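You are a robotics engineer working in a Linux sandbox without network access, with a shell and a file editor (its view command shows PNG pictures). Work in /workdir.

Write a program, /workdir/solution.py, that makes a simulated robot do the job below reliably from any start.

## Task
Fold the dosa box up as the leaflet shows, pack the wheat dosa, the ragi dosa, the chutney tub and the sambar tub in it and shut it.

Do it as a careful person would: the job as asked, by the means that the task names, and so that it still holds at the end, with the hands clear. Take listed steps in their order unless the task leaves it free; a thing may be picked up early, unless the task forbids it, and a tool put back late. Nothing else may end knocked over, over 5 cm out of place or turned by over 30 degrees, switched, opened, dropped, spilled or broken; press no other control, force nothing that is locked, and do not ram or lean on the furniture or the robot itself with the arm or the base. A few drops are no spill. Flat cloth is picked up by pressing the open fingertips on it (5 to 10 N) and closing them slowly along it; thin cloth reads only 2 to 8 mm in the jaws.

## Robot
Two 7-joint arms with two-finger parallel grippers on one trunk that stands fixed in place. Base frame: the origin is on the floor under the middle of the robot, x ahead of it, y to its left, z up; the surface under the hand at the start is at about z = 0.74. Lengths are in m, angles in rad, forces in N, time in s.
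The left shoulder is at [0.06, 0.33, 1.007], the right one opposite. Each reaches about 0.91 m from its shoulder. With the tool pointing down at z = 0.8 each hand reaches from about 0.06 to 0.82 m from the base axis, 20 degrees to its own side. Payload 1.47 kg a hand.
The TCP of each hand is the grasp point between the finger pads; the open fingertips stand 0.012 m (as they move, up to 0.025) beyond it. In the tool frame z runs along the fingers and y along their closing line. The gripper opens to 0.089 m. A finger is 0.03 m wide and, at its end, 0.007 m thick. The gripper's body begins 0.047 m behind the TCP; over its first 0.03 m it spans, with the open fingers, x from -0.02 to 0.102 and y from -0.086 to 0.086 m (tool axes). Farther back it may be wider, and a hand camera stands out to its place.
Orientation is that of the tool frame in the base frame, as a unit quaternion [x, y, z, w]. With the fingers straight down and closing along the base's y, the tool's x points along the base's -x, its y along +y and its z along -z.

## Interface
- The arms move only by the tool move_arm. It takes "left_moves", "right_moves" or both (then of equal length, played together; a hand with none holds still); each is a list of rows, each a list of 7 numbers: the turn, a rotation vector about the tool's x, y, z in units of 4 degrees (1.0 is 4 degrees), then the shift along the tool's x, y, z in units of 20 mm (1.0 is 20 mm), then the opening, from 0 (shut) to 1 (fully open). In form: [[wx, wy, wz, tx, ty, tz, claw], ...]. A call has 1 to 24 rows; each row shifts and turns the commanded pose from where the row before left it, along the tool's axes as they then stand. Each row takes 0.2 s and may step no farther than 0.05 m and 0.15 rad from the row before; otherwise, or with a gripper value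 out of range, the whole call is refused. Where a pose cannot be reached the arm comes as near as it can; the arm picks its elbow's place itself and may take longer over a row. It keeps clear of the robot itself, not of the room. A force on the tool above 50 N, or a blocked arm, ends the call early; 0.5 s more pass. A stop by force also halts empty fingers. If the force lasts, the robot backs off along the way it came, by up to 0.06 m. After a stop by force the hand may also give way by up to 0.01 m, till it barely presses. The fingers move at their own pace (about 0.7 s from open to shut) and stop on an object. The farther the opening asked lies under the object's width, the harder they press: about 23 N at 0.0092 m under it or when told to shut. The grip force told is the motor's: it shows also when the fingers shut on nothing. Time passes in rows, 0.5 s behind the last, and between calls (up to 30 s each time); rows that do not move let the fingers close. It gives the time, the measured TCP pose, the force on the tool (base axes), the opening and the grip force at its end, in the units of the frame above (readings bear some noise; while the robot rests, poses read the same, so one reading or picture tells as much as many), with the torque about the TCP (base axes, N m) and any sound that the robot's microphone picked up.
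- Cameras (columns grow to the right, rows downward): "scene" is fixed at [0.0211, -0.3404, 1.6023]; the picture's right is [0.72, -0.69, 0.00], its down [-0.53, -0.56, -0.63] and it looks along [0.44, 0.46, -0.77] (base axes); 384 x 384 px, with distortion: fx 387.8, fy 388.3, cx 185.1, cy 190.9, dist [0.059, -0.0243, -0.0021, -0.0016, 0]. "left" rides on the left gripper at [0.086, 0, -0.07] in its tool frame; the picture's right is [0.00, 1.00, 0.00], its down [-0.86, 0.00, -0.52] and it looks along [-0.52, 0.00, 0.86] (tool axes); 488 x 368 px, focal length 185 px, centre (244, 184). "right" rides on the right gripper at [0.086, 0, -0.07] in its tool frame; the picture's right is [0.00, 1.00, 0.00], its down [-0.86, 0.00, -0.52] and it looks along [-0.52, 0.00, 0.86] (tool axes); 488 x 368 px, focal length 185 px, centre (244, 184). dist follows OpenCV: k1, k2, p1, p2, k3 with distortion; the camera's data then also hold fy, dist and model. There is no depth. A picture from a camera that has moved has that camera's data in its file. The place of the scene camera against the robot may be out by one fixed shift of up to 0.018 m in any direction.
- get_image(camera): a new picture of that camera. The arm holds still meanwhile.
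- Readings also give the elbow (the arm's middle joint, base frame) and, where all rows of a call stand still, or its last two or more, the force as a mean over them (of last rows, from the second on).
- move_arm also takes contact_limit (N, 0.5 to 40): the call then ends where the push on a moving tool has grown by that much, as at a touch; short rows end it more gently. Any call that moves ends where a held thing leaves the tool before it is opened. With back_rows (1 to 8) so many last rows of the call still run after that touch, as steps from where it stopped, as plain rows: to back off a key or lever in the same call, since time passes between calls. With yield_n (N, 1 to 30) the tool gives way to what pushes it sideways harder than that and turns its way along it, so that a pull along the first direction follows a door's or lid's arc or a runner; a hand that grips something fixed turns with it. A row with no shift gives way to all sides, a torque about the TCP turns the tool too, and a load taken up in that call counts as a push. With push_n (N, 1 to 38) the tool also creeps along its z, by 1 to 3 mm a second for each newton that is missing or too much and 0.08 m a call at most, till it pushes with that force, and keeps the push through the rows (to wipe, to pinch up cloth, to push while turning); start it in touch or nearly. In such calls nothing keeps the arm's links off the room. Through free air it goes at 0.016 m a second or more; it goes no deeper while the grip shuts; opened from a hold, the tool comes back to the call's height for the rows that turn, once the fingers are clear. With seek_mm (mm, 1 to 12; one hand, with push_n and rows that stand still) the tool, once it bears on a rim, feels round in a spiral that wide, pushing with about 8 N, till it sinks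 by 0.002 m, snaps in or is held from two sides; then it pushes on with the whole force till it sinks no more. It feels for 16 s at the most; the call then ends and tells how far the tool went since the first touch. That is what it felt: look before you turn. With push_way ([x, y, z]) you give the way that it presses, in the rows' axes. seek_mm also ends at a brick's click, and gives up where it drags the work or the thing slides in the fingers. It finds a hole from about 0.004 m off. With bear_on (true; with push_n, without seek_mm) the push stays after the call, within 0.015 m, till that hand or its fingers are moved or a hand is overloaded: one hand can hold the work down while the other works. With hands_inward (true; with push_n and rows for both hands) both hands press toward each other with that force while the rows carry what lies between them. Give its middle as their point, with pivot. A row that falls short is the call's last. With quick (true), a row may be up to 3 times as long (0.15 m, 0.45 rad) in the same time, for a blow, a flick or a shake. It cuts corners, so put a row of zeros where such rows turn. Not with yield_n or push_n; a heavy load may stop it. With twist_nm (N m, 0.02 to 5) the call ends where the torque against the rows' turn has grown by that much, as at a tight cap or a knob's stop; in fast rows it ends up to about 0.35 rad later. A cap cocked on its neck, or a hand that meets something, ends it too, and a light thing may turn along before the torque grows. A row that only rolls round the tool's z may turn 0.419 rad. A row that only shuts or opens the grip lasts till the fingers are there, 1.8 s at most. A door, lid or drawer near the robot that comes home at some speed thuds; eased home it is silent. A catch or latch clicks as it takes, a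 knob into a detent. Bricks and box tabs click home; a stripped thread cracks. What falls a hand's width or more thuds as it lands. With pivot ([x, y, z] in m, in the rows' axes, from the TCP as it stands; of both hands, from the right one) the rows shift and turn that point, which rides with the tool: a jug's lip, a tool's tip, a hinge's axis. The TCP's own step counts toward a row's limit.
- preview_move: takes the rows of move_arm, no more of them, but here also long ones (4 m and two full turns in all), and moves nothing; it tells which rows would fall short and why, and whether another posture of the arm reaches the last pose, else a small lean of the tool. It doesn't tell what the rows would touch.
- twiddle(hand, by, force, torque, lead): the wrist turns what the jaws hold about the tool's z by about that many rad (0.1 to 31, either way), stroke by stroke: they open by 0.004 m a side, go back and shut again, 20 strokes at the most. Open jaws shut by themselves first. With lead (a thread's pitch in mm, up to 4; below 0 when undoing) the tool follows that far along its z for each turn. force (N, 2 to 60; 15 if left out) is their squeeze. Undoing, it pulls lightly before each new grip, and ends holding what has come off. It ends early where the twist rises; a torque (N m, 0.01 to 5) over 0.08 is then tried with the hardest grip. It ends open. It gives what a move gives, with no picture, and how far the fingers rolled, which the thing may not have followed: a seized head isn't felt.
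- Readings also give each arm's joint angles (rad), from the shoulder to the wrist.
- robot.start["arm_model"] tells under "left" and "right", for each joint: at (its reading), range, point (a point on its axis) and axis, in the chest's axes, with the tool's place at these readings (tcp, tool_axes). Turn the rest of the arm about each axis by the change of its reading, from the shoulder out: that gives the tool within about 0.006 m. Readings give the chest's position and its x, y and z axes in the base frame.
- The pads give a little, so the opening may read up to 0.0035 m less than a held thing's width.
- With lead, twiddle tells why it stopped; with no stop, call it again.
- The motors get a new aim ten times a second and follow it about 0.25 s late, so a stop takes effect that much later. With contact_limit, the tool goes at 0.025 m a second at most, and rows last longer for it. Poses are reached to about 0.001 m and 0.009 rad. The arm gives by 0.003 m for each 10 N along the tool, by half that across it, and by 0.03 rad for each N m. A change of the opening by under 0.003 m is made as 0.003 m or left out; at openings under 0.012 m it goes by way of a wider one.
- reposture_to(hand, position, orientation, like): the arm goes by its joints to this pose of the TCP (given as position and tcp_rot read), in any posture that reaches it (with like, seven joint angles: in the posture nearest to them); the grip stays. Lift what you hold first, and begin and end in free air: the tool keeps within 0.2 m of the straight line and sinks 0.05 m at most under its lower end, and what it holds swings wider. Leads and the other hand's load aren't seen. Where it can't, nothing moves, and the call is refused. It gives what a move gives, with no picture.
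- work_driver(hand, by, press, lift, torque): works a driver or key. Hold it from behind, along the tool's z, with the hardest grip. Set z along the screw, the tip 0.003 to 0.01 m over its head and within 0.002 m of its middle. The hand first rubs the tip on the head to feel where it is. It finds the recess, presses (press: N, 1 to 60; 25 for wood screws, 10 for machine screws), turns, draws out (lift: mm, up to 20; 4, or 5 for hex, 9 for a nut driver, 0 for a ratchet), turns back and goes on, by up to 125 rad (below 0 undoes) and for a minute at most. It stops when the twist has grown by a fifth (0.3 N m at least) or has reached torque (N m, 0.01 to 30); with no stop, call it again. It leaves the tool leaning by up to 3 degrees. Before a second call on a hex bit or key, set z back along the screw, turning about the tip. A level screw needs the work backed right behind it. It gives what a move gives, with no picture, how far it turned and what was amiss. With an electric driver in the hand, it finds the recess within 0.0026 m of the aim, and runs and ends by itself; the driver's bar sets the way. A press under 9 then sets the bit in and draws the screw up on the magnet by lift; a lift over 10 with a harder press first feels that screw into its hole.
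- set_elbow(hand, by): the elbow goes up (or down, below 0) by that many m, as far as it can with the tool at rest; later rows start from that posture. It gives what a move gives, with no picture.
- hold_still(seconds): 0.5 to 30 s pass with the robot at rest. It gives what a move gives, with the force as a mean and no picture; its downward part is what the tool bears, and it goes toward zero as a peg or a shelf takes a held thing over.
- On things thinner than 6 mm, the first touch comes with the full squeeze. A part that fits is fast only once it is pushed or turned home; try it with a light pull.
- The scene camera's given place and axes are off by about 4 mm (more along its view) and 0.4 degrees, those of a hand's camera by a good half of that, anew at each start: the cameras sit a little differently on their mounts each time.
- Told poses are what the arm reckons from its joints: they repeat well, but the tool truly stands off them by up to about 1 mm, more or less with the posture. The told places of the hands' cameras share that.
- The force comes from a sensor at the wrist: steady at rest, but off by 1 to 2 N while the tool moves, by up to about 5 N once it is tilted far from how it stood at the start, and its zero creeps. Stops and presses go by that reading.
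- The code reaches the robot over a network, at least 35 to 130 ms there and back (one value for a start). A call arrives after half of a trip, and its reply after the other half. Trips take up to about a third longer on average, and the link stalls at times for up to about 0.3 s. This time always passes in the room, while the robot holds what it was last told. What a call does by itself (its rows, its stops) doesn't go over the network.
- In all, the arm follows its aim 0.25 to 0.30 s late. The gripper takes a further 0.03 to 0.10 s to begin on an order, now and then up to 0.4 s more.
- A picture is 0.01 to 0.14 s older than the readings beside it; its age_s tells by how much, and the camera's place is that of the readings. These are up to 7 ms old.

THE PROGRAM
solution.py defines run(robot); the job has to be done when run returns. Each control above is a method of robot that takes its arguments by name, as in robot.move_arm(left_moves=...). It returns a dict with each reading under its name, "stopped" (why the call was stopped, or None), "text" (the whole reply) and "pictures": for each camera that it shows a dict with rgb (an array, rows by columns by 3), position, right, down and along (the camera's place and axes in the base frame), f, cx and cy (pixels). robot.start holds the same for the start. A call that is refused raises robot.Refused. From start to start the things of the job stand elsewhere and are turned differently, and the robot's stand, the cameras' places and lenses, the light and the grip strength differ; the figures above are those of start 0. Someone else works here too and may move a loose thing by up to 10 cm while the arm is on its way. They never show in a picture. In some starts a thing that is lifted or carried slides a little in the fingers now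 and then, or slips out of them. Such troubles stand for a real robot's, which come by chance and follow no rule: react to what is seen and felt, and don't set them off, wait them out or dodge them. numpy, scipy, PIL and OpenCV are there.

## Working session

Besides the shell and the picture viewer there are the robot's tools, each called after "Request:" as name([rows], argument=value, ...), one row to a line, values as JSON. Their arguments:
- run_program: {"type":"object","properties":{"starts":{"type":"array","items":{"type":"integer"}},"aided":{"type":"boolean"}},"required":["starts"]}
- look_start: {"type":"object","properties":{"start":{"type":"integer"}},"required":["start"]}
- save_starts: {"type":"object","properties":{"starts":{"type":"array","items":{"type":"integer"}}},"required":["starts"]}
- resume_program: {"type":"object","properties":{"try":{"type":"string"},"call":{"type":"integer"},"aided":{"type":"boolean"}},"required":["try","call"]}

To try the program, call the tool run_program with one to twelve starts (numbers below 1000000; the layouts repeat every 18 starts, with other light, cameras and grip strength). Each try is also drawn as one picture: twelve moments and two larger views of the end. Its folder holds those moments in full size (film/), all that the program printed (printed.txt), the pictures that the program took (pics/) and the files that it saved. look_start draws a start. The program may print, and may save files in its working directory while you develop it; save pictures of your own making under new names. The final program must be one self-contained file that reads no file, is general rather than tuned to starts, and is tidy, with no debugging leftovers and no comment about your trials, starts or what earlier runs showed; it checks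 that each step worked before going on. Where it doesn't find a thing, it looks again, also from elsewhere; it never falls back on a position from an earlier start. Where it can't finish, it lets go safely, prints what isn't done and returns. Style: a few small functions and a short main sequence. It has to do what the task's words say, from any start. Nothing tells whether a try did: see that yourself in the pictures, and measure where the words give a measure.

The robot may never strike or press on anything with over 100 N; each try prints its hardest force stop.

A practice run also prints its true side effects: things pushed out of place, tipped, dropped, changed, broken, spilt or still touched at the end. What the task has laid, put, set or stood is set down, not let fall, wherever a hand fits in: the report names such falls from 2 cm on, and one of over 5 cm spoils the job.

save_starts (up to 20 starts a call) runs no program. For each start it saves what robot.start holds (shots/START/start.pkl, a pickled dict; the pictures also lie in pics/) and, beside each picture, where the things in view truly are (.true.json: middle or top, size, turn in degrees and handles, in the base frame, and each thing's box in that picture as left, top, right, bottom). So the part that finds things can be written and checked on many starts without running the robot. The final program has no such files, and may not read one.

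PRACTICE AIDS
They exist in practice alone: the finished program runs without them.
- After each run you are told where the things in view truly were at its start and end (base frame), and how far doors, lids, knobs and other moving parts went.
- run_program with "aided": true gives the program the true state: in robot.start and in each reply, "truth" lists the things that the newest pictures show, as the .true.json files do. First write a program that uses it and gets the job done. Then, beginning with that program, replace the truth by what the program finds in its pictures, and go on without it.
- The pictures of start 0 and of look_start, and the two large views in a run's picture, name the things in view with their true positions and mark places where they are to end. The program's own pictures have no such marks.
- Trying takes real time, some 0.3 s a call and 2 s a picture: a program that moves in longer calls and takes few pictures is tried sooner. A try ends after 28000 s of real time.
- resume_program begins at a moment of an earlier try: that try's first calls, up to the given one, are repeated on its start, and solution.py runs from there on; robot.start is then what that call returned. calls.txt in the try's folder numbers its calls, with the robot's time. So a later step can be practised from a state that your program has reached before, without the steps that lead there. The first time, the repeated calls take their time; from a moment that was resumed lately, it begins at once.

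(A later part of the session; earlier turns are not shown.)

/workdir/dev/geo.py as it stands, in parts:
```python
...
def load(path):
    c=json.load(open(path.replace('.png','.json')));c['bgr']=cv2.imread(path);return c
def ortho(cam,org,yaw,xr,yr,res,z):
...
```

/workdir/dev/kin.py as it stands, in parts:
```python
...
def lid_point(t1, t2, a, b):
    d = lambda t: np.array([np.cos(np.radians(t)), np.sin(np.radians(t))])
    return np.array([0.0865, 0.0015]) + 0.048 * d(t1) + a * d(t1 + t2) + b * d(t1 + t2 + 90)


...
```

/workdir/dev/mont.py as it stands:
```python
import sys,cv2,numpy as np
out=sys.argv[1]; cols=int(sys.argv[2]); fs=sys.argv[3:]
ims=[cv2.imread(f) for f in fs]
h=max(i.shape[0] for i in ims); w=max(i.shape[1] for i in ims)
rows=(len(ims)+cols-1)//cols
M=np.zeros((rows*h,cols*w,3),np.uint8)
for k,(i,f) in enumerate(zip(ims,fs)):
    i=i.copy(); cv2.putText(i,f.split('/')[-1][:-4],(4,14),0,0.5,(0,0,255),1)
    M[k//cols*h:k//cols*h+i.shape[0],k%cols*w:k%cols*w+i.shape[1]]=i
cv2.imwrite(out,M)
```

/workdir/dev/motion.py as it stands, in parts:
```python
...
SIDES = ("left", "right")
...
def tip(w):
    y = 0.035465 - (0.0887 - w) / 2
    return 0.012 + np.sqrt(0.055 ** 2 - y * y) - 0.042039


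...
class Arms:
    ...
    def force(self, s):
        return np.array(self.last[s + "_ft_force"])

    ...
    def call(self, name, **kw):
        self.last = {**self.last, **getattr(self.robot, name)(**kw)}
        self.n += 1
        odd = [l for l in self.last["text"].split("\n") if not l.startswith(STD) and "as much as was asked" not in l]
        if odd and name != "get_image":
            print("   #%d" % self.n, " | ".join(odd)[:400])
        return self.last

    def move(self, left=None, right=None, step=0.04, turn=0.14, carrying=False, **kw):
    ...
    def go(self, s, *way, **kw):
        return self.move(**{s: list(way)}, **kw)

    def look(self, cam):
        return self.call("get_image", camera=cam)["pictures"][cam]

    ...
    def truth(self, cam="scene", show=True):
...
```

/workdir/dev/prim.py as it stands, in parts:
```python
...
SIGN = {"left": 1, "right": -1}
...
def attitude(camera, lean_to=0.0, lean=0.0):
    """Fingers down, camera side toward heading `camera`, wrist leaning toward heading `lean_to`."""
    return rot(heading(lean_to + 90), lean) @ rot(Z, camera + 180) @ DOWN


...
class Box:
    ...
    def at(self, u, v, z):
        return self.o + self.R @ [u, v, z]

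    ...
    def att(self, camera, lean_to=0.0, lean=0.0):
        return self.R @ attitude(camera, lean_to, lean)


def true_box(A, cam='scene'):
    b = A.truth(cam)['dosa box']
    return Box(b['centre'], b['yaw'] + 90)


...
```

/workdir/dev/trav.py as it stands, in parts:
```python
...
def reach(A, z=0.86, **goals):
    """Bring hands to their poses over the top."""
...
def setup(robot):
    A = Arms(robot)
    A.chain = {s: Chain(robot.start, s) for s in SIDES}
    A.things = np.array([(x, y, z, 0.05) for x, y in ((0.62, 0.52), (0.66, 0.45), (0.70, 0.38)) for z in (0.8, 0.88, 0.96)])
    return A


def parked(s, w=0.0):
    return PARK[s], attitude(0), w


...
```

```bash
cd /workdir
cat > dev/t22.py <<'E'

def pack(A, box, T, name, u, v, soft):
    s = 'right'
    it = T[name]
    cam = box.yaw + ((it['yaw'] - box.yaw + 90) % 180 - 90 if soft else 0)
    p = np.r_[it['centre'][:2], 0.7503 + 0.004 + tip(0.033 if soft else 0.05)]
    w0 = 0.052 if soft else 0.07
    reach(A, 0.87, **{s: (p, attitude(cam), w0), 'left': parked('left')} if name == 'wheat dosa' else {s: (p, attitude(cam), w0)})
    for w in np.arange(0.0365 if soft else 0.0535, 0.02, -0.0031):
        A.go(s, (None, None, w), ()); print(name, 'ask %.1f' % (w * 1000), A.last['right_grip_width'], A.last['right_gripper_force'], A.force(s))
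        if A.last['right_gripper_force'] > 2.5:
            break
    A.go(s, (p + 0.08 * Z,), (), (), (), step=0.02, carrying=True); print('lifted', A.last['right_grip_width'], A.last['right_gripper_force'], A.force(s))
    A.look(s)
    q = box.at(u, v, 0.003 + p[2] - 0.7503)
    A.go(s, (np.r_[q[:2], p[2] + 0.08], box.att(0)), (q + 0.01 * Z,), step=0.025, carrying=True)
    A.go(s, (q,), (), step=0.004, carrying=True); print('set', A.force(s))
    A.go(s, (None, None, w + 0.012))
    A.go(s, (q + 0.08 * Z,))


def run(robot):
    A = setup(robot)
    T = A.truth('right'); T.update(A.truth('scene'))
    box = Box(T['dosa box']['centre'], T['dosa box']['yaw'] + 90)
    A.go('right', (A.cmd['right'][0] + [-0.02, -0.06, 0.03],))
    pack(A, box, T, 'wheat dosa', 0.008, 0.055, True)
    pack(A, box, T, 'ragi dosa', 0.008, 0.006, True)
    pack(A, box, T, 'chutney tub', 0.04, -0.052, False)
    pack(A, box, T, 'sambar tub', -0.025, -0.052, False)
    A.truth('right')
E
cat dev/motion.py dev/prim.py dev/kin.py dev/trav.py dev/t22.py > solution.py
```

```text
(no output)
```

Request:
resume_program(try="runs/033_start0", call=233, aided=true)

```text
start 0: the program ran to its end; ended at 442 s after 53 calls; force stops 0; side effects: none; picture: runs/034_start0/film.png
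truly, at the start (base frame, m): dosa box middle [0.447, 0.21, 0.741], turned -105.0 degrees; wheat dosa middle [0.412, -0.051, 0.765], turned -161.0 degrees; dosa box inside top [0.448, 0.209, 0.743], turned -105.0 degrees; ragi dosa middle [0.431, -0.118, 0.765], turned -166.0 degrees; chutney tub middle [0.501, -0.195, 0.767], turned -164.0 degrees; sambar tub middle [0.414, -0.221, 0.767], turned -164.0 degrees; dosa box left back ear middle [0.586, 0.302, 0.741], turned to 0.0 degrees (shut 90.0, open 0.0); dosa box back wall middle [0.554, 0.181, 0.741], turned to -0.0 degrees (shut 90.0, open 0.0); dosa box left lid wing middle [0.688, 0.264, 0.741], turned to 0.0 degrees (shut 90.0, open 0.0); dosa box lid middle [0.656, 0.154, 0.741], turned to 0.0 degrees (shut 90.0, open 0.0); dosa box left side middle [0.479, 0.331, 0.741], turned to 0.0 degrees (shut 90.0, open 0.0); parts board middle [0.438, -0.141, 0.745], turned -164.0 degrees; dosa box right back ear middle [0.521, 0.06, 0.741], turned to 0.0 degrees (shut 90.0, open 0.0); dosa box lid flap middle [0.753, 0.127, 0.741], turned to 0.0 degrees (shut 90.0, open 0.0); dosa box right lid wing middle [0.629, 0.041, 0.741], turned to 0.0 degrees (shut 90.0, open 0.0); dosa box right side middle [0.414, 0.088, 0.741], turned to 0.0 degrees (shut 90.0, open 0.0)
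truly, at the end (base frame, m): dosa box middle [0.345, 0.16, 0.741], turned -103.0 degrees; wheat dosa middle [0.364, 0.218, 0.758], turned 168.0 degrees; dosa box inside top [0.346, 0.16, 0.743], turned -103.0 degrees; ragi dosa middle [0.354, 0.175, 0.758], turned 171.0 degrees; chutney tub middle [0.373, 0.11, 0.76], turned -163.0 degrees; sambar tub middle [0.309, 0.121, 0.76], turned -163.0 degrees; dosa box wall top middle [0.263, 0.178, 0.789], turned to 91.3 degrees (shut 90.0, open 0.0); dosa box right side middle [0.323, 0.061, 0.766], turned to 89.6 degrees (shut 90.0, open 0.0); dosa box inner wall middle [0.267, 0.177, 0.766], turned to 87.8 degrees (shut 90.0, open 0.0); dosa box front wall middle [0.26, 0.179, 0.766], turned to 89.4 degrees (shut 90.0, open 0.0); dosa box right back ear middle [0.412, 0.069, 0.766], turned to 85.2 degrees (shut 90.0, open 0.0); dosa box back wall middle [0.449, 0.137, 0.755], turned to 32.8 degrees (shut 90.0, open 0.0); dosa box left side middle [0.367, 0.26, 0.766], turned to 89.3 degrees (shut 90.0, open 0.0); dosa box left back ear middle [0.445, 0.215, 0.766], turned to 84.1 degrees (shut 90.0, open 0.0); dosa box right lid wing middle [0.504, 0.012, 0.828], turned to 46.4 degrees (shut 90.0, open 0.0); dosa box lid middle [0.533, 0.118, 0.815], turned to 3.0 degrees (shut 90.0, open 0.0)
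truly, parts that move: dosa box left back ear turns from 90 (shut) to 0 (open) degrees: 0 at the start, 0 to 89.2 on the way, 84.1 at the end; dosa box back wall turns from 90 (shut) to 0 (open) degrees: -0 at the start, -0.1 to 85.5 on the way, 32.8 at the end; dosa box left lid wing turns from 90 (shut) to 0 (open) degrees: 0 at the start, 0 to 94.7 on the way, 46.4 at the end; dosa box lid turns from 90 (shut) to 0 (open) degrees: 0 at the start, -2 to 18.9 on the way, 3 at the end; dosa box left side turns from 90 (shut) to 0 (open) degrees: 0 at the start, 0 to 90.1 on the way, 89.3 at the end; dosa box right back ear turns from 90 (shut) to 0 (open) degrees: 0 at the start, 0 to 89.3 on the way, 85.2 at the end; dosa box lid flap turns from 90 (shut) to 0 (open) degrees: 0 at the start, 0 to 166.2 on the way, 97.2 at the end; dosa box right lid wing turns from 90 (shut) to 0 (open) degrees: 0 at the start, 0 to 93.4 on the way, 46.4 at the end
   truth ([0.342, 0.167, 0.741], -100.0, 0) bw=37 fw=89 iw=88 lbe=85 ls=89 l=4 rbe=85 rlw=51 rs=90 wt=91
   truth ([0.342, 0.167, 0.741], -100.0, 0) bw=37 fw=89 iw=88 lbe=85 ls=89 l=4 rbe=85 rlw=51 rs=90 wt=91
   reach rl t=374
wheat dosa ask 36.5 0.0369 0.1 [-0.1 -0.2 -0.5]
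wheat dosa ask 33.4 0.0335 0.0 [-0.1 -0.3 -0.5]
wheat dosa ask 30.3 0.0325 2.7 [-0.2 -0.4  0.1]
lifted 0.0325 2.4 [ 0.2 -0.1 -0.9]
set [ 0.2 -0.3  0.3]
   reach r t=392
ragi dosa ask 36.5 0.036 0.0 [ 0.3  0.  -0.1]
ragi dosa ask 33.4 0.0329 0.0 [ 0.   0.  -0.3]
ragi dosa ask 30.3 0.0319 3.7 [ 0.3  0.2 -0.3]
lifted 0.0319 4.0 [ 0.1  0.  -0.7]
set [-0.3 -0.1 -0.2]
   reach r t=409
chutney tub ask 53.5 0.0536 0.1 [ 0.   0.1 -0.3]
chutney tub ask 50.4 0.0508 0.4 [ 0.  -0.2 -0.2]
chutney tub ask 47.3 0.0493 5.0 [0.  0.  0.2]
lifted 0.0493 4.9 [ 0.1 -0.1 -0.9]
set [0.4 0.1 0.1]
   reach r t=426
sambar tub ask 53.5 0.0539 0.0 [-0.1 -0.1 -0.3]
sambar tub ask 50.4 0.0505 0.1 [ 0.   0.  -0.2]
sambar tub ask 47.3 0.0505 15.8 [ 0.  -0.1  0.2]
lifted 0.0505 16.5 [-0.1 -0.1 -0.5]
set [ 0.   0.1 -0.7]
   truth ([0.345, 0.16, 0.741], -103.0, 0) bw=33 fw=89 iw=88 lbe=84 ls=89 l=3 rbe=85 rlw=46 rs=90 wt=91
```

```bash
cd /workdir; ls runs/034_start0/pics/*.png | tail -8; python dev/mont.py /tmp/m.png 3 $(ls runs/034_start0/pics/*.png | tail -5) runs/034_start0/film/11*.png; tail -2 runs/034_start0/calls.txt
```

```text
runs/034_start0/pics/280_right.png
runs/034_start0/pics/281_right.png
runs/034_start0/pics/282_scene.png
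runs/034_start0/pics/292_right.png
runs/034_start0/pics/305_right.png
runs/034_start0/pics/318_right.png
runs/034_start0/pics/331_right.png
runs/034_start0/pics/336_right.png
285 441.4 s move_arm
286 441.5 s get_image
```

View /tmp/m.png

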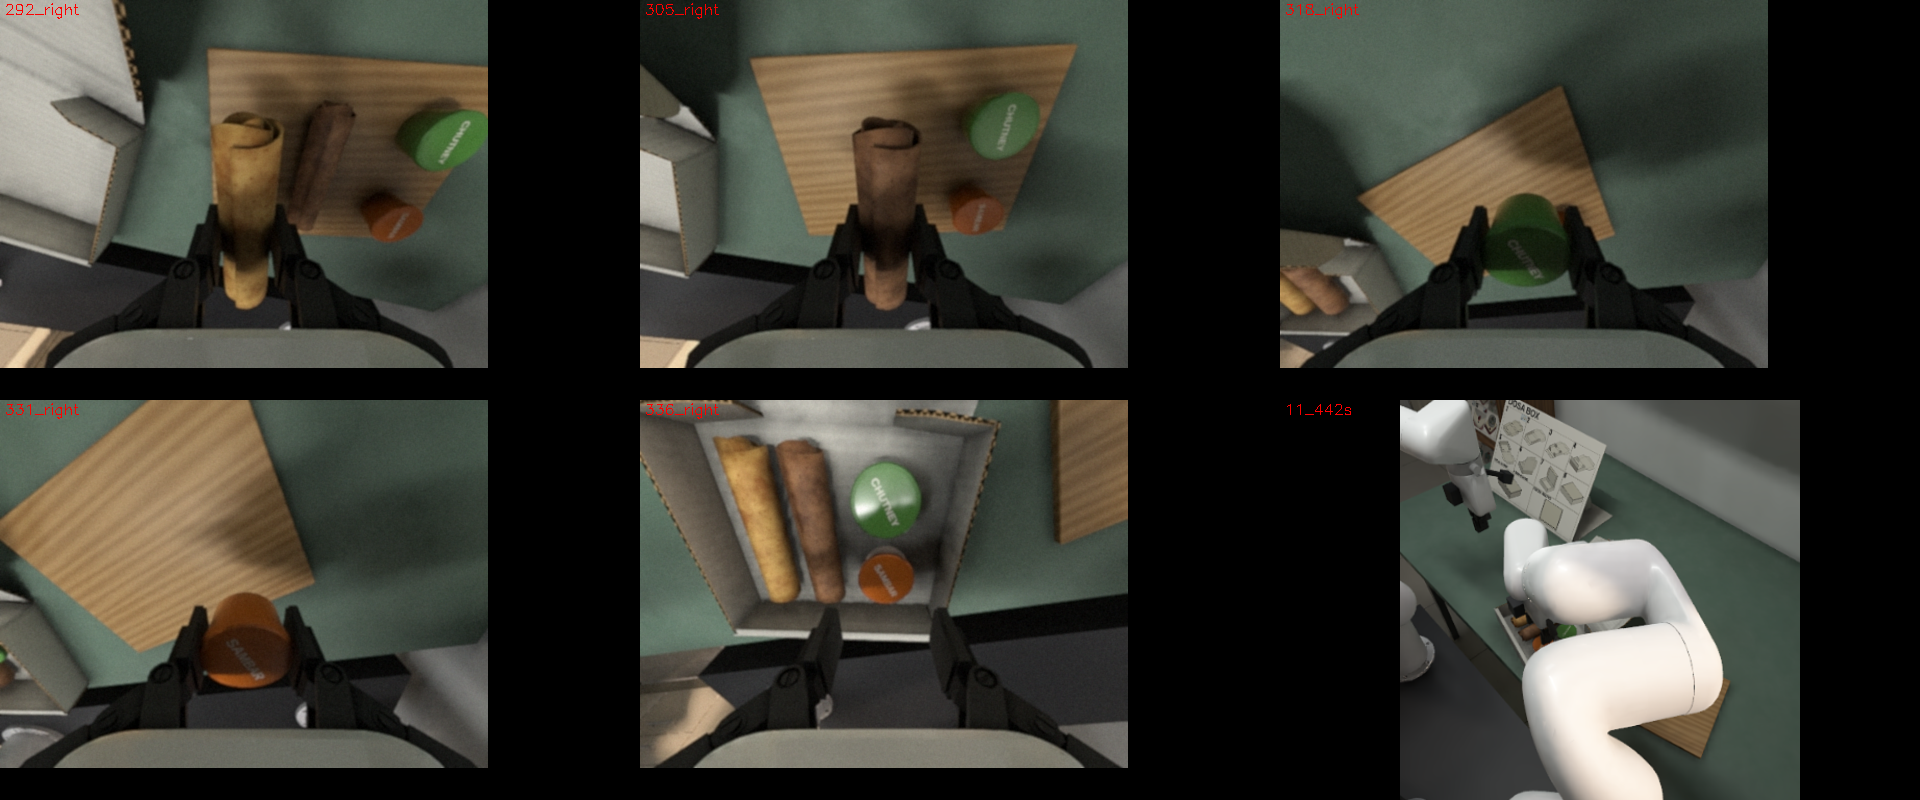

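```bash
cd /workdir
cat > dev/t23.py <<'E'

def run(robot):
    A = setup(robot)
    box = true_box(A, 'right')
    def W(s, phi, n, v, a=0.12):
        g = SIGN[s]
        t1 = min(90, 35 + (phi - 39) / 1.2)
        u, z = lid_point(t1, phi - t1, a, n)
        R = box.att(g * 90, g * 90, 30)
        return box.at(u + 0.004, g * v, z) - R @ [-0.015, 0, tip(0)], R, 0
    both = lambda *way, **kw: A.move(**{s: [W(s, *x) for x in way] for s in SIDES}, **kw)
    def rep(tag):
        print(tag, *[np.round(box.R.T @ A.force(s), 1) for s in SIDES], np.round(A.last['right_joint angles'], 1)); A.truth('right'); A.truth('left')
    A.go('right', (A.cmd['right'][0] + [-0.03, 0, 0.12], None, 0))
    reach(A, 0.96, **{s: W(s, 36, -0.015, 0.14) for s in SIDES})
    both((36, -0.015, 0.104), step=0.02); rep('under')
    both((45, 0.007, 0.104), (60, 0.007, 0.104), step=0.012); rep(60)
    both((75, 0.007, 0.104), (90, 0.007, 0.104), step=0.012); rep(90)
    both((105, 0.019, 0.112), step=0.008); rep(105)
    both((110, 0.0215, 0.108), (114, 0.024, 0.102), (118, 0.025, 0.0955), step=0.006); rep(118)
    for phi in (130, 140, 150, 160):
        both((phi, 0.025, 0.0955), step=0.008); rep(phi)
    both((160, 0.025, 0.12), step=0.008); rep('off')
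    A.call('hold_still', seconds=3); rep('later')
E
cat dev/motion.py dev/prim.py dev/kin.py dev/trav.py dev/t23.py > solution.py
python - <<'E'
import sys; sys.path.insert(0,'/workdir/dev')
from geo import *
c=load('/workdir/start0/pics/000_scene.png')
im=ortho(c,(0,0),0,(0.1,1.0),(-0.6,0.8),0.002,0.74)
for x in np.arange(.1,1,.1): cv2.line(im,(int((x-.1)/.002),0),(int((x-.1)/.002),699),(0,255,255),1)
for y in np.arange(-.6,.8,.1): cv2.line(im,(0,int((.8-y)/.002)),(449,int((.8-y)/.002)),(0,255,255) if abs(y)>.01 else (0,0,255),1)
cv2.imwrite('/tmp/o.png',im)
E
```

```text
(no output)
```

View /tmp/o.png

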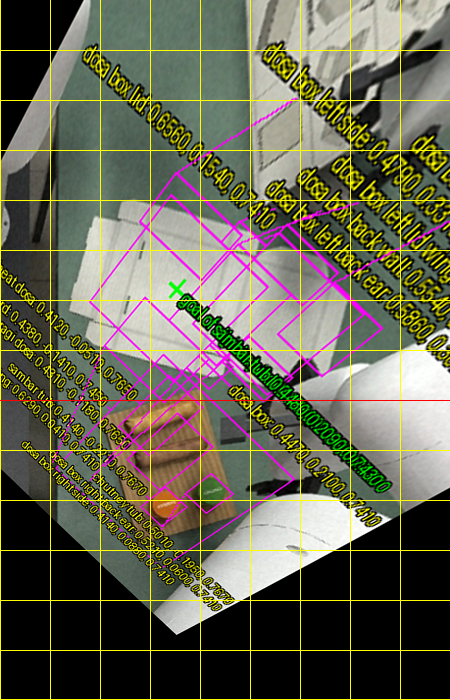

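```bash
cd /workdir; sed -i 's/((0.62, 0.52), (0.66, 0.45), (0.70, 0.38))/((0.66, 0.5), (0.66, 0.58), (0.66, 0.66))/' dev/trav.py; cat dev/motion.py dev/prim.py dev/kin.py dev/trav.py dev/t23.py > solution.py
```

```text
(no output)
```

Request:
resume_program(try="runs/034_start0", call=286, aided=true)

```text
start 0: the program ran to its end; ended at 469 s after 39 calls; force stops 0; side effects: dosa box is still touched; dosa box right dust is still touched; picture: runs/035_start0/film.png
truly, at the start (base frame, m): dosa box middle [0.447, 0.21, 0.741], turned -105.0 degrees; wheat dosa middle [0.412, -0.051, 0.765], turned -161.0 degrees; dosa box inside top [0.448, 0.209, 0.743], turned -105.0 degrees; ragi dosa middle [0.431, -0.118, 0.765], turned -166.0 degrees; chutney tub middle [0.501, -0.195, 0.767], turned -164.0 degrees; sambar tub middle [0.414, -0.221, 0.767], turned -164.0 degrees; dosa box left back ear middle [0.586, 0.302, 0.741], turned to 0.0 degrees (shut 90.0, open 0.0); dosa box back wall middle [0.554, 0.181, 0.741], turned to -0.0 degrees (shut 90.0, open 0.0); dosa box left lid wing middle [0.688, 0.264, 0.741], turned to 0.0 degrees (shut 90.0, open 0.0); dosa box lid middle [0.656, 0.154, 0.741], turned to 0.0 degrees (shut 90.0, open 0.0); dosa box left side middle [0.479, 0.331, 0.741], turned to 0.0 degrees (shut 90.0, open 0.0); parts board middle [0.438, -0.141, 0.745], turned -164.0 degrees; dosa box right back ear middle [0.521, 0.06, 0.741], turned to 0.0 degrees (shut 90.0, open 0.0); dosa box lid flap middle [0.753, 0.127, 0.741], turned to 0.0 degrees (shut 90.0, open 0.0); dosa box right lid wing middle [0.629, 0.041, 0.741], turned to 0.0 degrees (shut 90.0, open 0.0); dosa box right side middle [0.414,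 0.088, 0.741], turned to 0.0 degrees (shut 90.0, open 0.0)
truly, at the end (base frame, m): dosa box middle [0.205, 0.188, 0.741], turned -107.0 degrees; wheat dosa middle [0.233, 0.244, 0.758], turned 164.0 degrees; dosa box inside top [0.206, 0.187, 0.743], turned -107.0 degrees; ragi dosa middle [0.221, 0.197, 0.758], turned 162.0 degrees; chutney tub middle [0.484, -0.152, 0.773], turned -174.0 degrees; sambar tub middle [0.174, 0.149, 0.76], turned -166.0 degrees; dosa box right lid wing middle [0.307, 0.044, 0.862], turned to 50.8 degrees (shut 90.0, open 0.0); dosa box left lid wing middle [0.372, 0.254, 0.861], turned to 39.4 degrees (shut 90.0, open 0.0); dosa box right back ear middle [0.265, 0.092, 0.766], turned to 86.7 degrees (shut 90.0, open 0.0); dosa box left back ear middle [0.307, 0.235, 0.766], turned to 86.5 degrees (shut 90.0, open 0.0); dosa box left side middle [0.234, 0.285, 0.766], turned to 89.3 degrees (shut 90.0, open 0.0); dosa box right side middle [0.176, 0.09, 0.766], turned to 89.6 degrees (shut 90.0, open 0.0); dosa box lid middle [0.35, 0.145, 0.853], turned to 14.4 degrees (shut 90.0, open 0.0); dosa box back wall middle [0.302, 0.159, 0.76], turned to 50.8 degrees (shut 90.0, open 0.0); dosa box lid flap middle [0.364, 0.14, 0.933], turned to 97.2 degrees (shut 90.0, open 0.0); parts board middle [0.436, -0.144, 0.745], turned -163.0 degrees
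truly, parts that move: dosa box left back ear turns from 90 (shut) to 0 (open) degrees: 0 at the start, 0 to 88.9 on the way, 86.5 at the end; dosa box back wall turns from 90 (shut) to 0 (open) degrees: -0 at the start, -0 to 80.4 on the way, 50.8 at the end; dosa box left lid wing turns from 90 (shut) to 0 (open) degrees: 0 at the start, 0 to 46.6 on the way, 39.4 at the end; dosa box lid turns from 90 (shut) to 0 (open) degrees: 0 at the start, 0 to 22.4 on the way, 14.4 at the end; dosa box left side turns from 90 (shut) to 0 (open) degrees: 0 at the start, 0 to 89.3 on the way, 89.3 at the end; dosa box right back ear turns from 90 (shut) to 0 (open) degrees: 0 at the start, 0 to 88.9 on the way, 86.7 at the end; dosa box lid flap turns from 90 (shut) to 0 (open) degrees: 0 at the start, 0 to 97.2 on the way, 97.2 at the end; dosa box right lid wing turns from 90 (shut) to 0 (open) degrees: 0 at the start, 0 to 50.9 on the way, 50.8 at the end
0.6 -0.1  0.2  2.4  0.7  0.5  1.9]
   truth ([0.325, 0.164, 0.741], -103.0, 0) bw=74 lbe=88 llw=46 ls=89 l=9 lf=97 rbe=88 rlw=47 rs=90 wt=91
   truth ([0.325, 0.164, 0.741], -103.0, 0) bw=74 lbe=88 llw=46 ls=89 l=9 lf=97 rbe=88 rlw=47 rs=90
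105 [ 0.2  0.3 -0.3] [ 0.1 -0.5  1. ] [ 0.6 -0.2  0.2  2.6  0.8  0.4  2. ]
   truth ([0.286, 0.172, 0.741], -103.0, 0) bw=74 lbe=88 llw=46 ls=89 l=10 lf=97 rbe=88 rlw=47 rs=90
   truth ([0.286, 0.172, 0.741], -103.0, 0) bw=74 lbe=88 llw=46 ls=89 lf=97 rbe=88 rlw=47 rs=90 wt=91
118 [-0.1 -0.2  0. ] [ 0.7 -0.5  1.2] [ 0.7 -0.2  0.3  2.6  0.8  0.3  2. ]
   truth ([0.251, 0.181, 0.741], -102.0, 0) bw=77 lbe=89 llw=47 ls=89 l=10 lf=97 rbe=89 rlw=51 rs=90 wt=91
   truth ([0.251, 0.181, 0.741], -102.0, 0) bw=77 iw=88 lbe=89 llw=47 ls=89 l=10 rbe=89 rlw=51 rs=90 wt=91
130 [ 0.7 -0.5  3.4] [ 0.6 -1.4  1.8] [ 0.7 -0.1  0.3  2.6  0.9  0.2  2. ]
   truth ([0.245, 0.185, 0.741], -102.0, 0) bw=80 iw=88 lbe=89 llw=46 ls=89 l=11 rbe=89 rlw=51 rs=90 wt=91
   truth ([0.245, 0.185, 0.741], -102.0, 0) bw=80 iw=88 lbe=89 llw=46 ls=89 l=11 rbe=89 rlw=51 rs=90 wt=91
140 [ 5.1 -1.  30.3] [ 0.3 -1.2  0.8] [ 0.7 -0.1  0.3  2.6  1.   0.2  1.9]
   truth ([0.242, 0.19, 0.743], -104.0, 1) bw=74 iw=88 lbe=88 llw=45 ls=89 l=22 rbe=88 rlw=51 rs=90 wt=91
   truth ([0.242, 0.19, 0.743], -104.0, 1) bw=74 iw=88 lbe=88 llw=45 ls=89 l=22 rbe=88 rlw=51 rs=90 wt=91
150 [0.1 0.2 0.3] [ 0.3 -0.9  1.2] [ 0.8 -0.   0.3  2.6  1.2  0.1  1.7]
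   truth ([0.222, 0.184, 0.741], -104.0, 0) bw=75 iw=88 lbe=88 llw=37 ls=89 l=21 rbe=89 rlw=51 rs=90 wt=91
   truth ([0.221, 0.184, 0.741], -104.0, 0) bw=75 iw=88 lbe=88 llw=37 ls=89 l=21 rbe=89 rlw=51 rs=90 wt=91
160 [0.5 0.7 0.2] [ 0.5 -1.5  0.9] [0.8 0.1 0.4 2.6 1.5 0.1 1.5]
   truth ([0.21, 0.187, 0.741], -104.0, 0) bw=71 iw=88 lbe=88 llw=39 ls=89 l=19 rbe=88 rlw=51 rs=90 wt=91
   truth ([0.21, 0.187, 0.741], -104.0, 0) bw=71 iw=88 lbe=88 llw=39 ls=89 l=19 rbe=88 rlw=51 rs=90 wt=91
off [-0.2 -0.3  0. ] [ 0.1 -0.5  0.9] [ 0.8 -0.   0.4  2.6  1.5  0.1  1.4]
   truth ([0.205, 0.188, 0.741], -107.0, 0) bw=51 iw=88 lbe=86 llw=39 ls=89 rbe=87 rlw=51 rs=90 wt=91
   truth ([0.205, 0.188, 0.741], -107.0, 0) bw=51 iw=88 lbe=86 llw=39 ls=89 rbe=87 rlw=51 rs=90 wt=91
later [-0.3 -0.6  0. ] [ 0.5 -1.1  1. ] [0.8 0.  0.4 2.6 1.5 0.1 1.4]
   truth ([0.205, 0.188, 0.741], -107.0, 0) bw=51 iw=88 lbe=86 llw=39 ls=89 rbe=87 rlw=51 rs=90 wt=91
   truth ([0.205, 0.188, 0.741], -107.0, 0) bw=51 iw=88 lbe=86 llw=39 ls=89 rbe=87 rlw=51 rs=90 wt=91
```

```bash
cd /workdir; head -12 runs/035_start0/printed.txt | cut -c1-200; ls runs/035_start0/pics/*.png | tail -26 | tr '\n' ' '; python dev/mont.py /tmp/m.png 3 $(ls runs/035_start0/pics/*.png | tail -23 | sed -n '1p;2p;3p;4p;5p;7p')
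```

```text
   truth ([0.345, 0.16, 0.741], -103.0, 0) bw=33 fw=89 iw=88 lbe=84 lfe=90 ls=89 rbe=85 rlw=46 rs=90 wt=91
   reach lr t=445
under [-0.5  0.1  0. ] [ 0.1 -0.6  1.2] [0.4 0.4 0.1 2.1 0.8 0.5 1.6]
   truth ([0.345, 0.16, 0.741], -103.0, 0) bw=33 lbe=84 lfe=90 ls=89 l=3 lf=97 rbe=85 rlw=46 rs=90
   truth ([0.345, 0.16, 0.741], -103.0, 0) bw=33 iw=88 lbe=84 llw=46 ls=89 l=3 lf=97 rbe=85 rlw=46 rs=90 wt=91
60 [-0.1 -0.2 -0.3] [ 0.1 -0.7  0.8] [0.5 0.1 0.1 2.2 0.7 0.5 1.8]
   truth ([0.346, 0.159, 0.741], -103.0, 0) bw=55 iw=88 lbe=87 llw=46 ls=89 lf=97 rbe=87 rlw=47 rs=90 wt=91
   truth ([0.346, 0.159, 0.741], -103.0, 0) bw=55 iw=88 lbe=87 llw=46 ls=89 lf=97 rbe=87 rlw=47 rs=90 wt=91
90 [ 0.6 -0.1 -0.4] [-0.1 -0.4  0.8] [ 0.6 -0.1  0.2  2.4  0.7  0.5  1.9]
   truth ([0.325, 0.164, 0.741], -103.0, 0) bw=74 lbe=88 llw=46 ls=89 l=9 lf=97 rbe=88 rlw=47 rs=90 wt=91
   truth ([0.325, 0.164, 0.741], -103.0, 0) bw=74 lbe=88 llw=46 ls=89 l=9 lf=97 rbe=88 rlw=47 rs=90
105 [ 0.2  0.3 -0.3] [ 0.1 -0.5  1. ] [ 0.6 -0.2  0.2  2.6  0.8  0.4  2. ]
runs/035_start0/pics/338_right.png runs/035_start0/pics/339_right.png runs/035_start0/pics/346_right.png runs/035_start0/pics/347_left.png runs/035_start0/pics/350_right.png runs/035_start0/pics/351_left.png runs/035_start0/pics/353_right.png runs/035_start0/pics/354_left.png runs/035_start0/pics/356_right.png runs/035_start0/pics/357_left.png runs/035_start0/pics/359_right.png runs/035_start0/pics/360_left.png runs/035_start0/pics/362_right.png runs/035_start0/pics/363_left.png runs/035_start0/pics/365_right.png runs/035_start0/pics/366_left.png runs/035_start0/pics/368_right.png runs/035_start0/pics/369_left.png runs/035_start0/pics/371_right.png runs/035_start0/pics/372_left.png runs/035_start0/pics/374_right.png runs/035_start0/pics/375_left.png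 runs/035_start0/pics/377_right.png runs/035_start0/pics/378_left.png 
```

View /tmp/m.png

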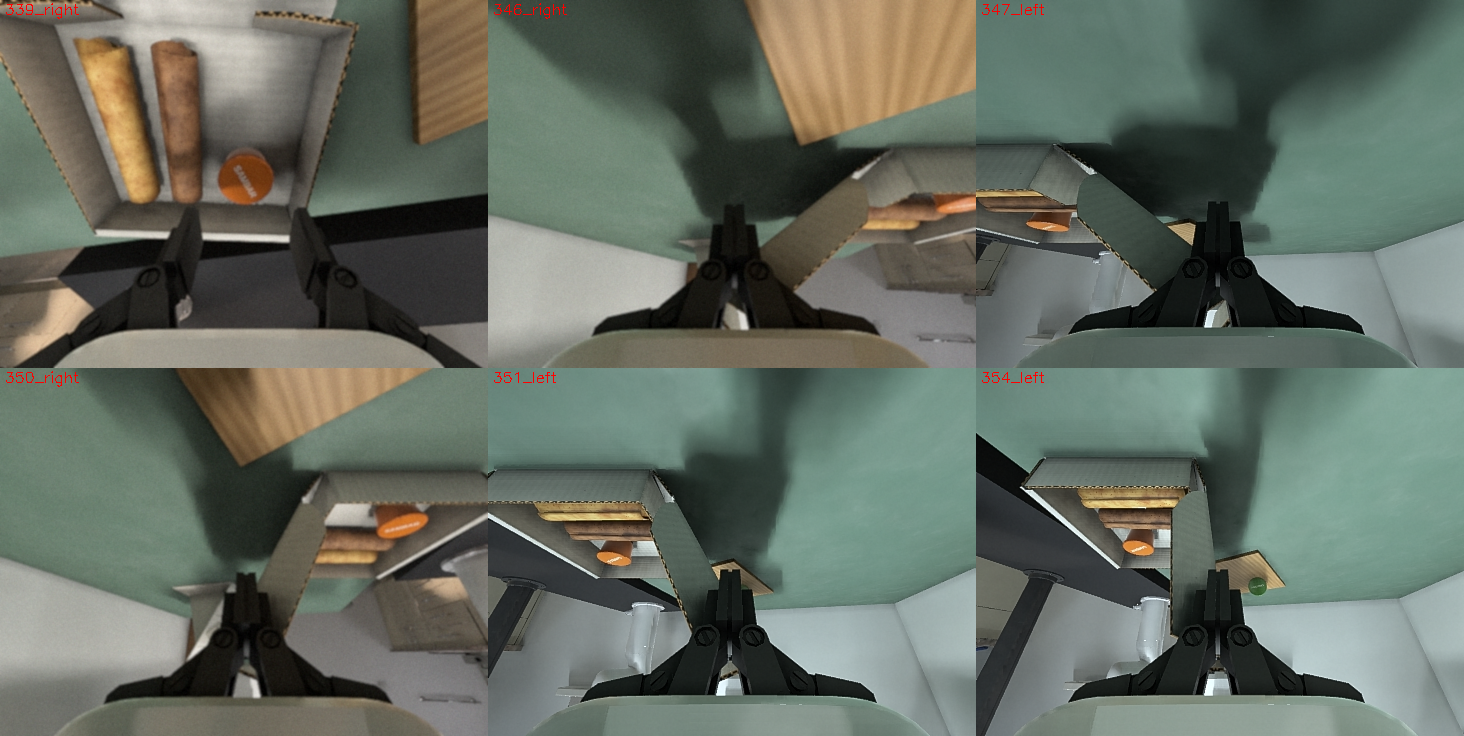

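```bash
cd /workdir; ls runs/035_start0/pics/*.png | tail -32 | head -9 | tr '\n' ' '; ls runs/035_start0/; sed -n '258,286p' runs/035_start0/calls.txt | tr '\n' ';'; echo;  sed -n '258,286p' runs/034_start0/calls.txt | tr '\n' ';'; python dev/mont.py /tmp/m.png 3 $(ls runs/035_start0/pics/*.png | tail -27 | head -3)
cat > dev/t24.py <<'E'

def run(robot):
    A = setup(robot)
    box = true_box(A, 'right')
    def W(s, phi, alpha, out=0.0, a=0.12, b=0.027):
        g = SIGN[s]
        t1 = np.interp(phi, (36, 80, 110, 135), (33, 68, 80, 90))
        c, n = np.cos(np.radians(alpha)), np.sin(np.radians(alpha))
        u, z = lid_point(t1, phi - t1, a, b * n - 0.0015 * c)
        R = box.att(g * 90, g * 90, 30)
        return box.at(u, g * (0.0965 + b * c + 0.0015 * n + out), z) - R @ [-0.015, 0, tip(0)], R, 0
    both = lambda *way, **kw: A.move(**{s: [W(s, *x) for x in way] for s in SIDES}, **kw)
    def rep(tag):
        print(tag, *[np.round(box.R.T @ A.force(s), 1) for s in SIDES]); A.truth('right')
    A.go('right', (A.cmd['right'][0] + [-0.03, 0, 0.12], None, 0))
    reach(A, 0.96, **{s: W(s, 36, 46, 0.025) for s in SIDES})
    both((36, 46, 0.003), (36, 60), (38, 75), (40, 88), (42, 98), step=0.005); rep('squeezed')
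    for phi in (70, 95, 115, 130, 140, 150, 160):
        both(*[(phi - d, 98) for d in ((10, 0) if phi < 135 else (0,))], step=0.008); rep(phi)
    both((160, 98, 0.02), step=0.008); rep('off')
    A.call('hold_still', seconds=3); rep('later')
E
cat dev/motion.py dev/prim.py dev/kin.py dev/trav.py dev/t24.py > solution.py
```

```text
runs/035_start0/pics/338_right.png runs/035_start0/pics/339_right.png runs/035_start0/pics/346_right.png runs/035_start0/pics/347_left.png runs/035_start0/pics/350_right.png runs/035_start0/pics/351_left.png runs/035_start0/pics/353_right.png runs/035_start0/pics/354_left.png runs/035_start0/pics/356_right.png calls.txt
film
film.png
pics
printed.txt
solution.py
258 402.9 s move_arm;259 404.3 s move_arm;260 405.3 s move_arm;261 406.3 s move_arm;262 407.3 s move_arm;263 409.0 s reposture_to;264 410.4 s move_arm;265 411.6 s move_arm;266 412.6 s move_arm;267 413.6 s move_arm;268 415.6 s move_arm;269 415.7 s get_image;270 417.1 s move_arm;271 418.5 s move_arm;272 419.5 s move_arm;273 420.5 s move_arm;274 421.3 s move_arm;275 422.8 s reposture_to;276 424.2 s move_arm;277 425.4 s move_arm;278 426.4 s move_arm;279 427.6 s move_arm;280 429.6 s move_arm;281 429.7 s get_image;282 434.1 s move_arm;283 435.5 s move_arm;284 436.5 s move_arm;285 437.5 s move_arm;286 437.6 s get_image;
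258 402.9 s move_arm;259 404.3 s move_arm;260 405.3 s move_arm;261 406.3 s move_arm;262 407.3 s move_arm;263 409.0 s reposture_to;264 410.4 s move_arm;265 411.6 s move_arm;266 412.6 s move_arm;267 413.6 s move_arm;268 415.6 s move_arm;269 415.7 s get_image;270 419.9 s move_arm;271 421.4 s move_arm;272 422.4 s move_arm;273 423.4 s move_arm;274 424.7 s move_arm;275 426.5 s reposture_to;276 427.9 s move_arm;277 429.1 s move_arm;278 430.2 s move_arm;279 431.4 s move_arm;280 433.4 s move_arm;281 433.4 s get_image;282 437.9 s move_arm;283 439.3 s move_arm;284 440.3 s move_arm;285 441.4 s move_arm;286 441.5 s get_image;
```

View /tmp/m.png

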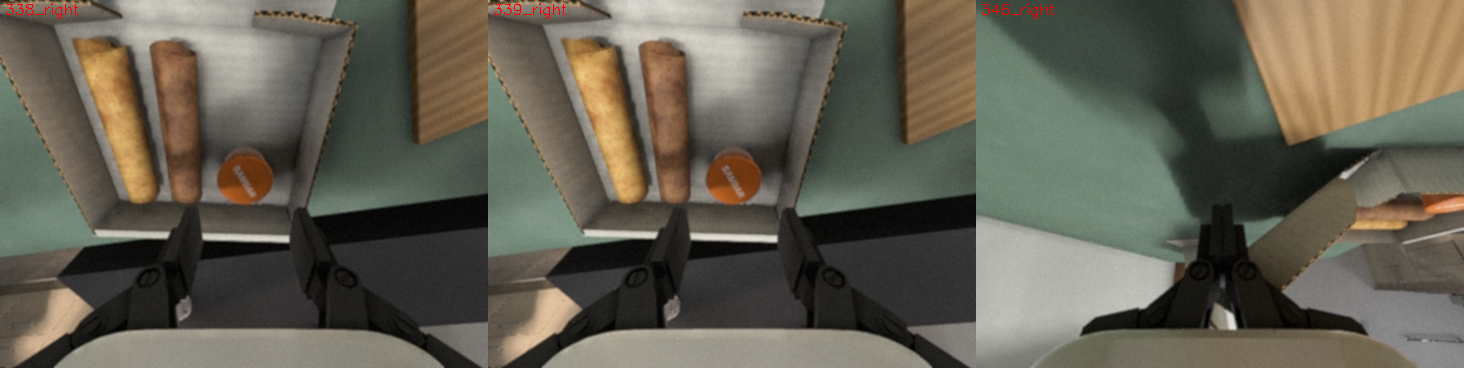

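Request:
resume_program(try="runs/034_start0", call=286, aided=true)

```text
start 0: the program ran to its end; ended at 468 s after 26 calls; force stops 0; side effects: dosa box is still touched; dosa box right dust is still touched; picture: runs/036_start0/film.png
truly, at the start (base frame, m): dosa box middle [0.447, 0.21, 0.741], turned -105.0 degrees; wheat dosa middle [0.412, -0.051, 0.765], turned -161.0 degrees; dosa box inside top [0.448, 0.209, 0.743], turned -105.0 degrees; ragi dosa middle [0.431, -0.118, 0.765], turned -166.0 degrees; chutney tub middle [0.501, -0.195, 0.767], turned -164.0 degrees; sambar tub middle [0.414, -0.221, 0.767], turned -164.0 degrees; dosa box left back ear middle [0.586, 0.302, 0.741], turned to 0.0 degrees (shut 90.0, open 0.0); dosa box back wall middle [0.554, 0.181, 0.741], turned to -0.0 degrees (shut 90.0, open 0.0); dosa box left lid wing middle [0.688, 0.264, 0.741], turned to 0.0 degrees (shut 90.0, open 0.0); dosa box lid middle [0.656, 0.154, 0.741], turned to 0.0 degrees (shut 90.0, open 0.0); dosa box left side middle [0.479, 0.331, 0.741], turned to 0.0 degrees (shut 90.0, open 0.0); parts board middle [0.438, -0.141, 0.745], turned -164.0 degrees; dosa box right back ear middle [0.521, 0.06, 0.741], turned to 0.0 degrees (shut 90.0, open 0.0); dosa box lid flap middle [0.753, 0.127, 0.741], turned to 0.0 degrees (shut 90.0, open 0.0); dosa box right lid wing middle [0.629, 0.041, 0.741], turned to 0.0 degrees (shut 90.0, open 0.0); dosa box right side middle [0.414, 0.088, 0.741], turned to 0.0 degrees (shut 90.0, open 0.0)
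truly, at the end (base frame, m): dosa box middle [0.211, 0.188, 0.741], turned -107.0 degrees; wheat dosa middle [0.24, 0.243, 0.758], turned 164.0 degrees; dosa box inside top [0.212, 0.187, 0.743], turned -107.0 degrees; ragi dosa middle [0.23, 0.195, 0.758], turned 161.0 degrees; sambar tub middle [0.18, 0.148, 0.76], turned -167.0 degrees; dosa box right lid wing middle [0.295, 0.049, 0.87], turned to 51.2 degrees (shut 90.0, open 0.0); dosa box left lid wing middle [0.359, 0.258, 0.869], turned to 46.5 degrees (shut 90.0, open 0.0); dosa box right back ear middle [0.27, 0.092, 0.766], turned to 87.8 degrees (shut 90.0, open 0.0); dosa box left back ear middle [0.313, 0.235, 0.766], turned to 87.7 degrees (shut 90.0, open 0.0); dosa box left side middle [0.24, 0.285, 0.766], turned to 89.3 degrees (shut 90.0, open 0.0); dosa box right side middle [0.181, 0.09, 0.766], turned to 89.6 degrees (shut 90.0, open 0.0); dosa box lid middle [0.339, 0.15, 0.862], turned to 6.7 degrees (shut 90.0, open 0.0); dosa box back wall middle [0.304, 0.16, 0.763], turned to 64.4 degrees (shut 90.0, open 0.0); dosa box lid flap middle [0.346, 0.148, 0.943], turned to 97.2 degrees (shut 90.0, open 0.0); dosa box wall top middle [0.131, 0.212, 0.789], turned to 91.3 degrees (shut 90.0, open 0.0); dosa box inner wall middle [0.134, 0.211, 0.766], turned to 87.8 degrees (shut 90.0, open 0.0)
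truly, parts that move: dosa box left back ear turns from 90 (shut) to 0 (open) degrees: 0 at the start, 0 to 90 on the way, 87.7 at the end; dosa box back wall turns from 90 (shut) to 0 (open) degrees: -0 at the start, -0 to 90.5 on the way, 64.4 at the end; dosa box left lid wing turns from 90 (shut) to 0 (open) degrees: 0 at the start, 0 to 67.7 on the way, 46.5 at the end; dosa box lid turns from 90 (shut) to 0 (open) degrees: 0 at the start, 0 to 13.1 on the way, 6.7 at the end; dosa box left side turns from 90 (shut) to 0 (open) degrees: 0 at the start, 0 to 89.3 on the way, 89.3 at the end; dosa box right back ear turns from 90 (shut) to 0 (open) degrees: 0 at the start, 0 to 90 on the way, 87.8 at the end; dosa box lid flap turns from 90 (shut) to 0 (open) degrees: 0 at the start, 0 to 97.2 on the way, 97.2 at the end; dosa box right lid wing turns from 90 (shut) to 0 (open) degrees: 0 at the start, 0 to 60 on the way, 51.2 at the end
   truth ([0.345, 0.16, 0.741], -103.0, 0) bw=33 fw=89 iw=88 lbe=84 llw=46 ls=89 l=3 rbe=85 rlw=46 rs=90 wt=91
   reach lr t=445
squeezed [-0.9 10.  -1.5] [  0.7 -10.4   1.4]
   truth ([0.343, 0.161, 0.743], -102.0, 1) bw=44 lbe=86 llw=67 ls=89 l=4 lf=97 rbe=86 rlw=52 rs=90 wt=91
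70 [-0.8 10.4 -0.8] [  0.7 -11.2   0.3]
   truth ([0.279, 0.177, 0.758], -103.0, 12) bw=36 lbe=85 llw=68 ls=89 lf=97 rbe=86 rlw=53 rs=90 wt=91
95 [ 0.4  7.7 -0.5] [ 0.  -7.7  1.6]
   truth ([0.268, 0.18, 0.743], -103.0, 2) bw=64 lbe=88 llw=61 ls=89 l=7 lf=97 rbe=88 rlw=60 rs=90 wt=91
115 [0.2 0.3 0.1] [ 0.3 -1.4  1.4]
   truth ([0.266, 0.175, 0.741], -105.0, 0) bw=80 iw=88 lbe=89 llw=47 ls=89 l=11 rbe=89 rlw=51 rs=90 wt=91
130 [0.3 1.  0. ] [ 0.6 -1.8  2.3]
   truth ([0.263, 0.174, 0.741], -105.0, 0) bw=90 fw=89 iw=88 lbe=90 llw=47 ls=89 l=12 rbe=90 rlw=51 rs=90 wt=91
140 [0.5 0.6 0.3] [ 0.6 -1.5  1.6]
   truth ([0.247, 0.178, 0.741], -105.0, 0) bw=90 fw=89 iw=88 lbe=90 llw=47 ls=89 l=13 rbe=90 rlw=51 rs=90 wt=91
150 [0.3 0.9 0.4] [ 0.7 -2.8  2.3]
   truth ([0.234, 0.181, 0.741], -105.0, 0) bw=90 fw=89 iw=88 lbe=90 llw=47 ls=89 l=12 rbe=90 rlw=51 rs=90 wt=91
160 [0.5 0.4 0.6] [ 0.5 -1.1  1.3]
   truth ([0.217, 0.186, 0.741], -105.0, 0) bw=84 fw=89 iw=88 lbe=89 llw=47 ls=89 l=8 rbe=89 rlw=51 rs=90 wt=91
off [-0.2 -0.6  0. ] [ 0.1 -1.   1.2]
   truth ([0.211, 0.187, 0.741], -107.0, 0) bw=64 fw=89 iw=88 lbe=88 llw=46 ls=89 l=7 rbe=88 rlw=51 rs=90 wt=91
later [-0.2 -0.6  0.1] [ 0.4 -0.7  0.7]
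   truth ([0.211, 0.188, 0.741], -107.0, 0) bw=64 fw=89 iw=88 lbe=88 llw=46 ls=89 l=7 rbe=88 rlw=51 rs=90 wt=91
```

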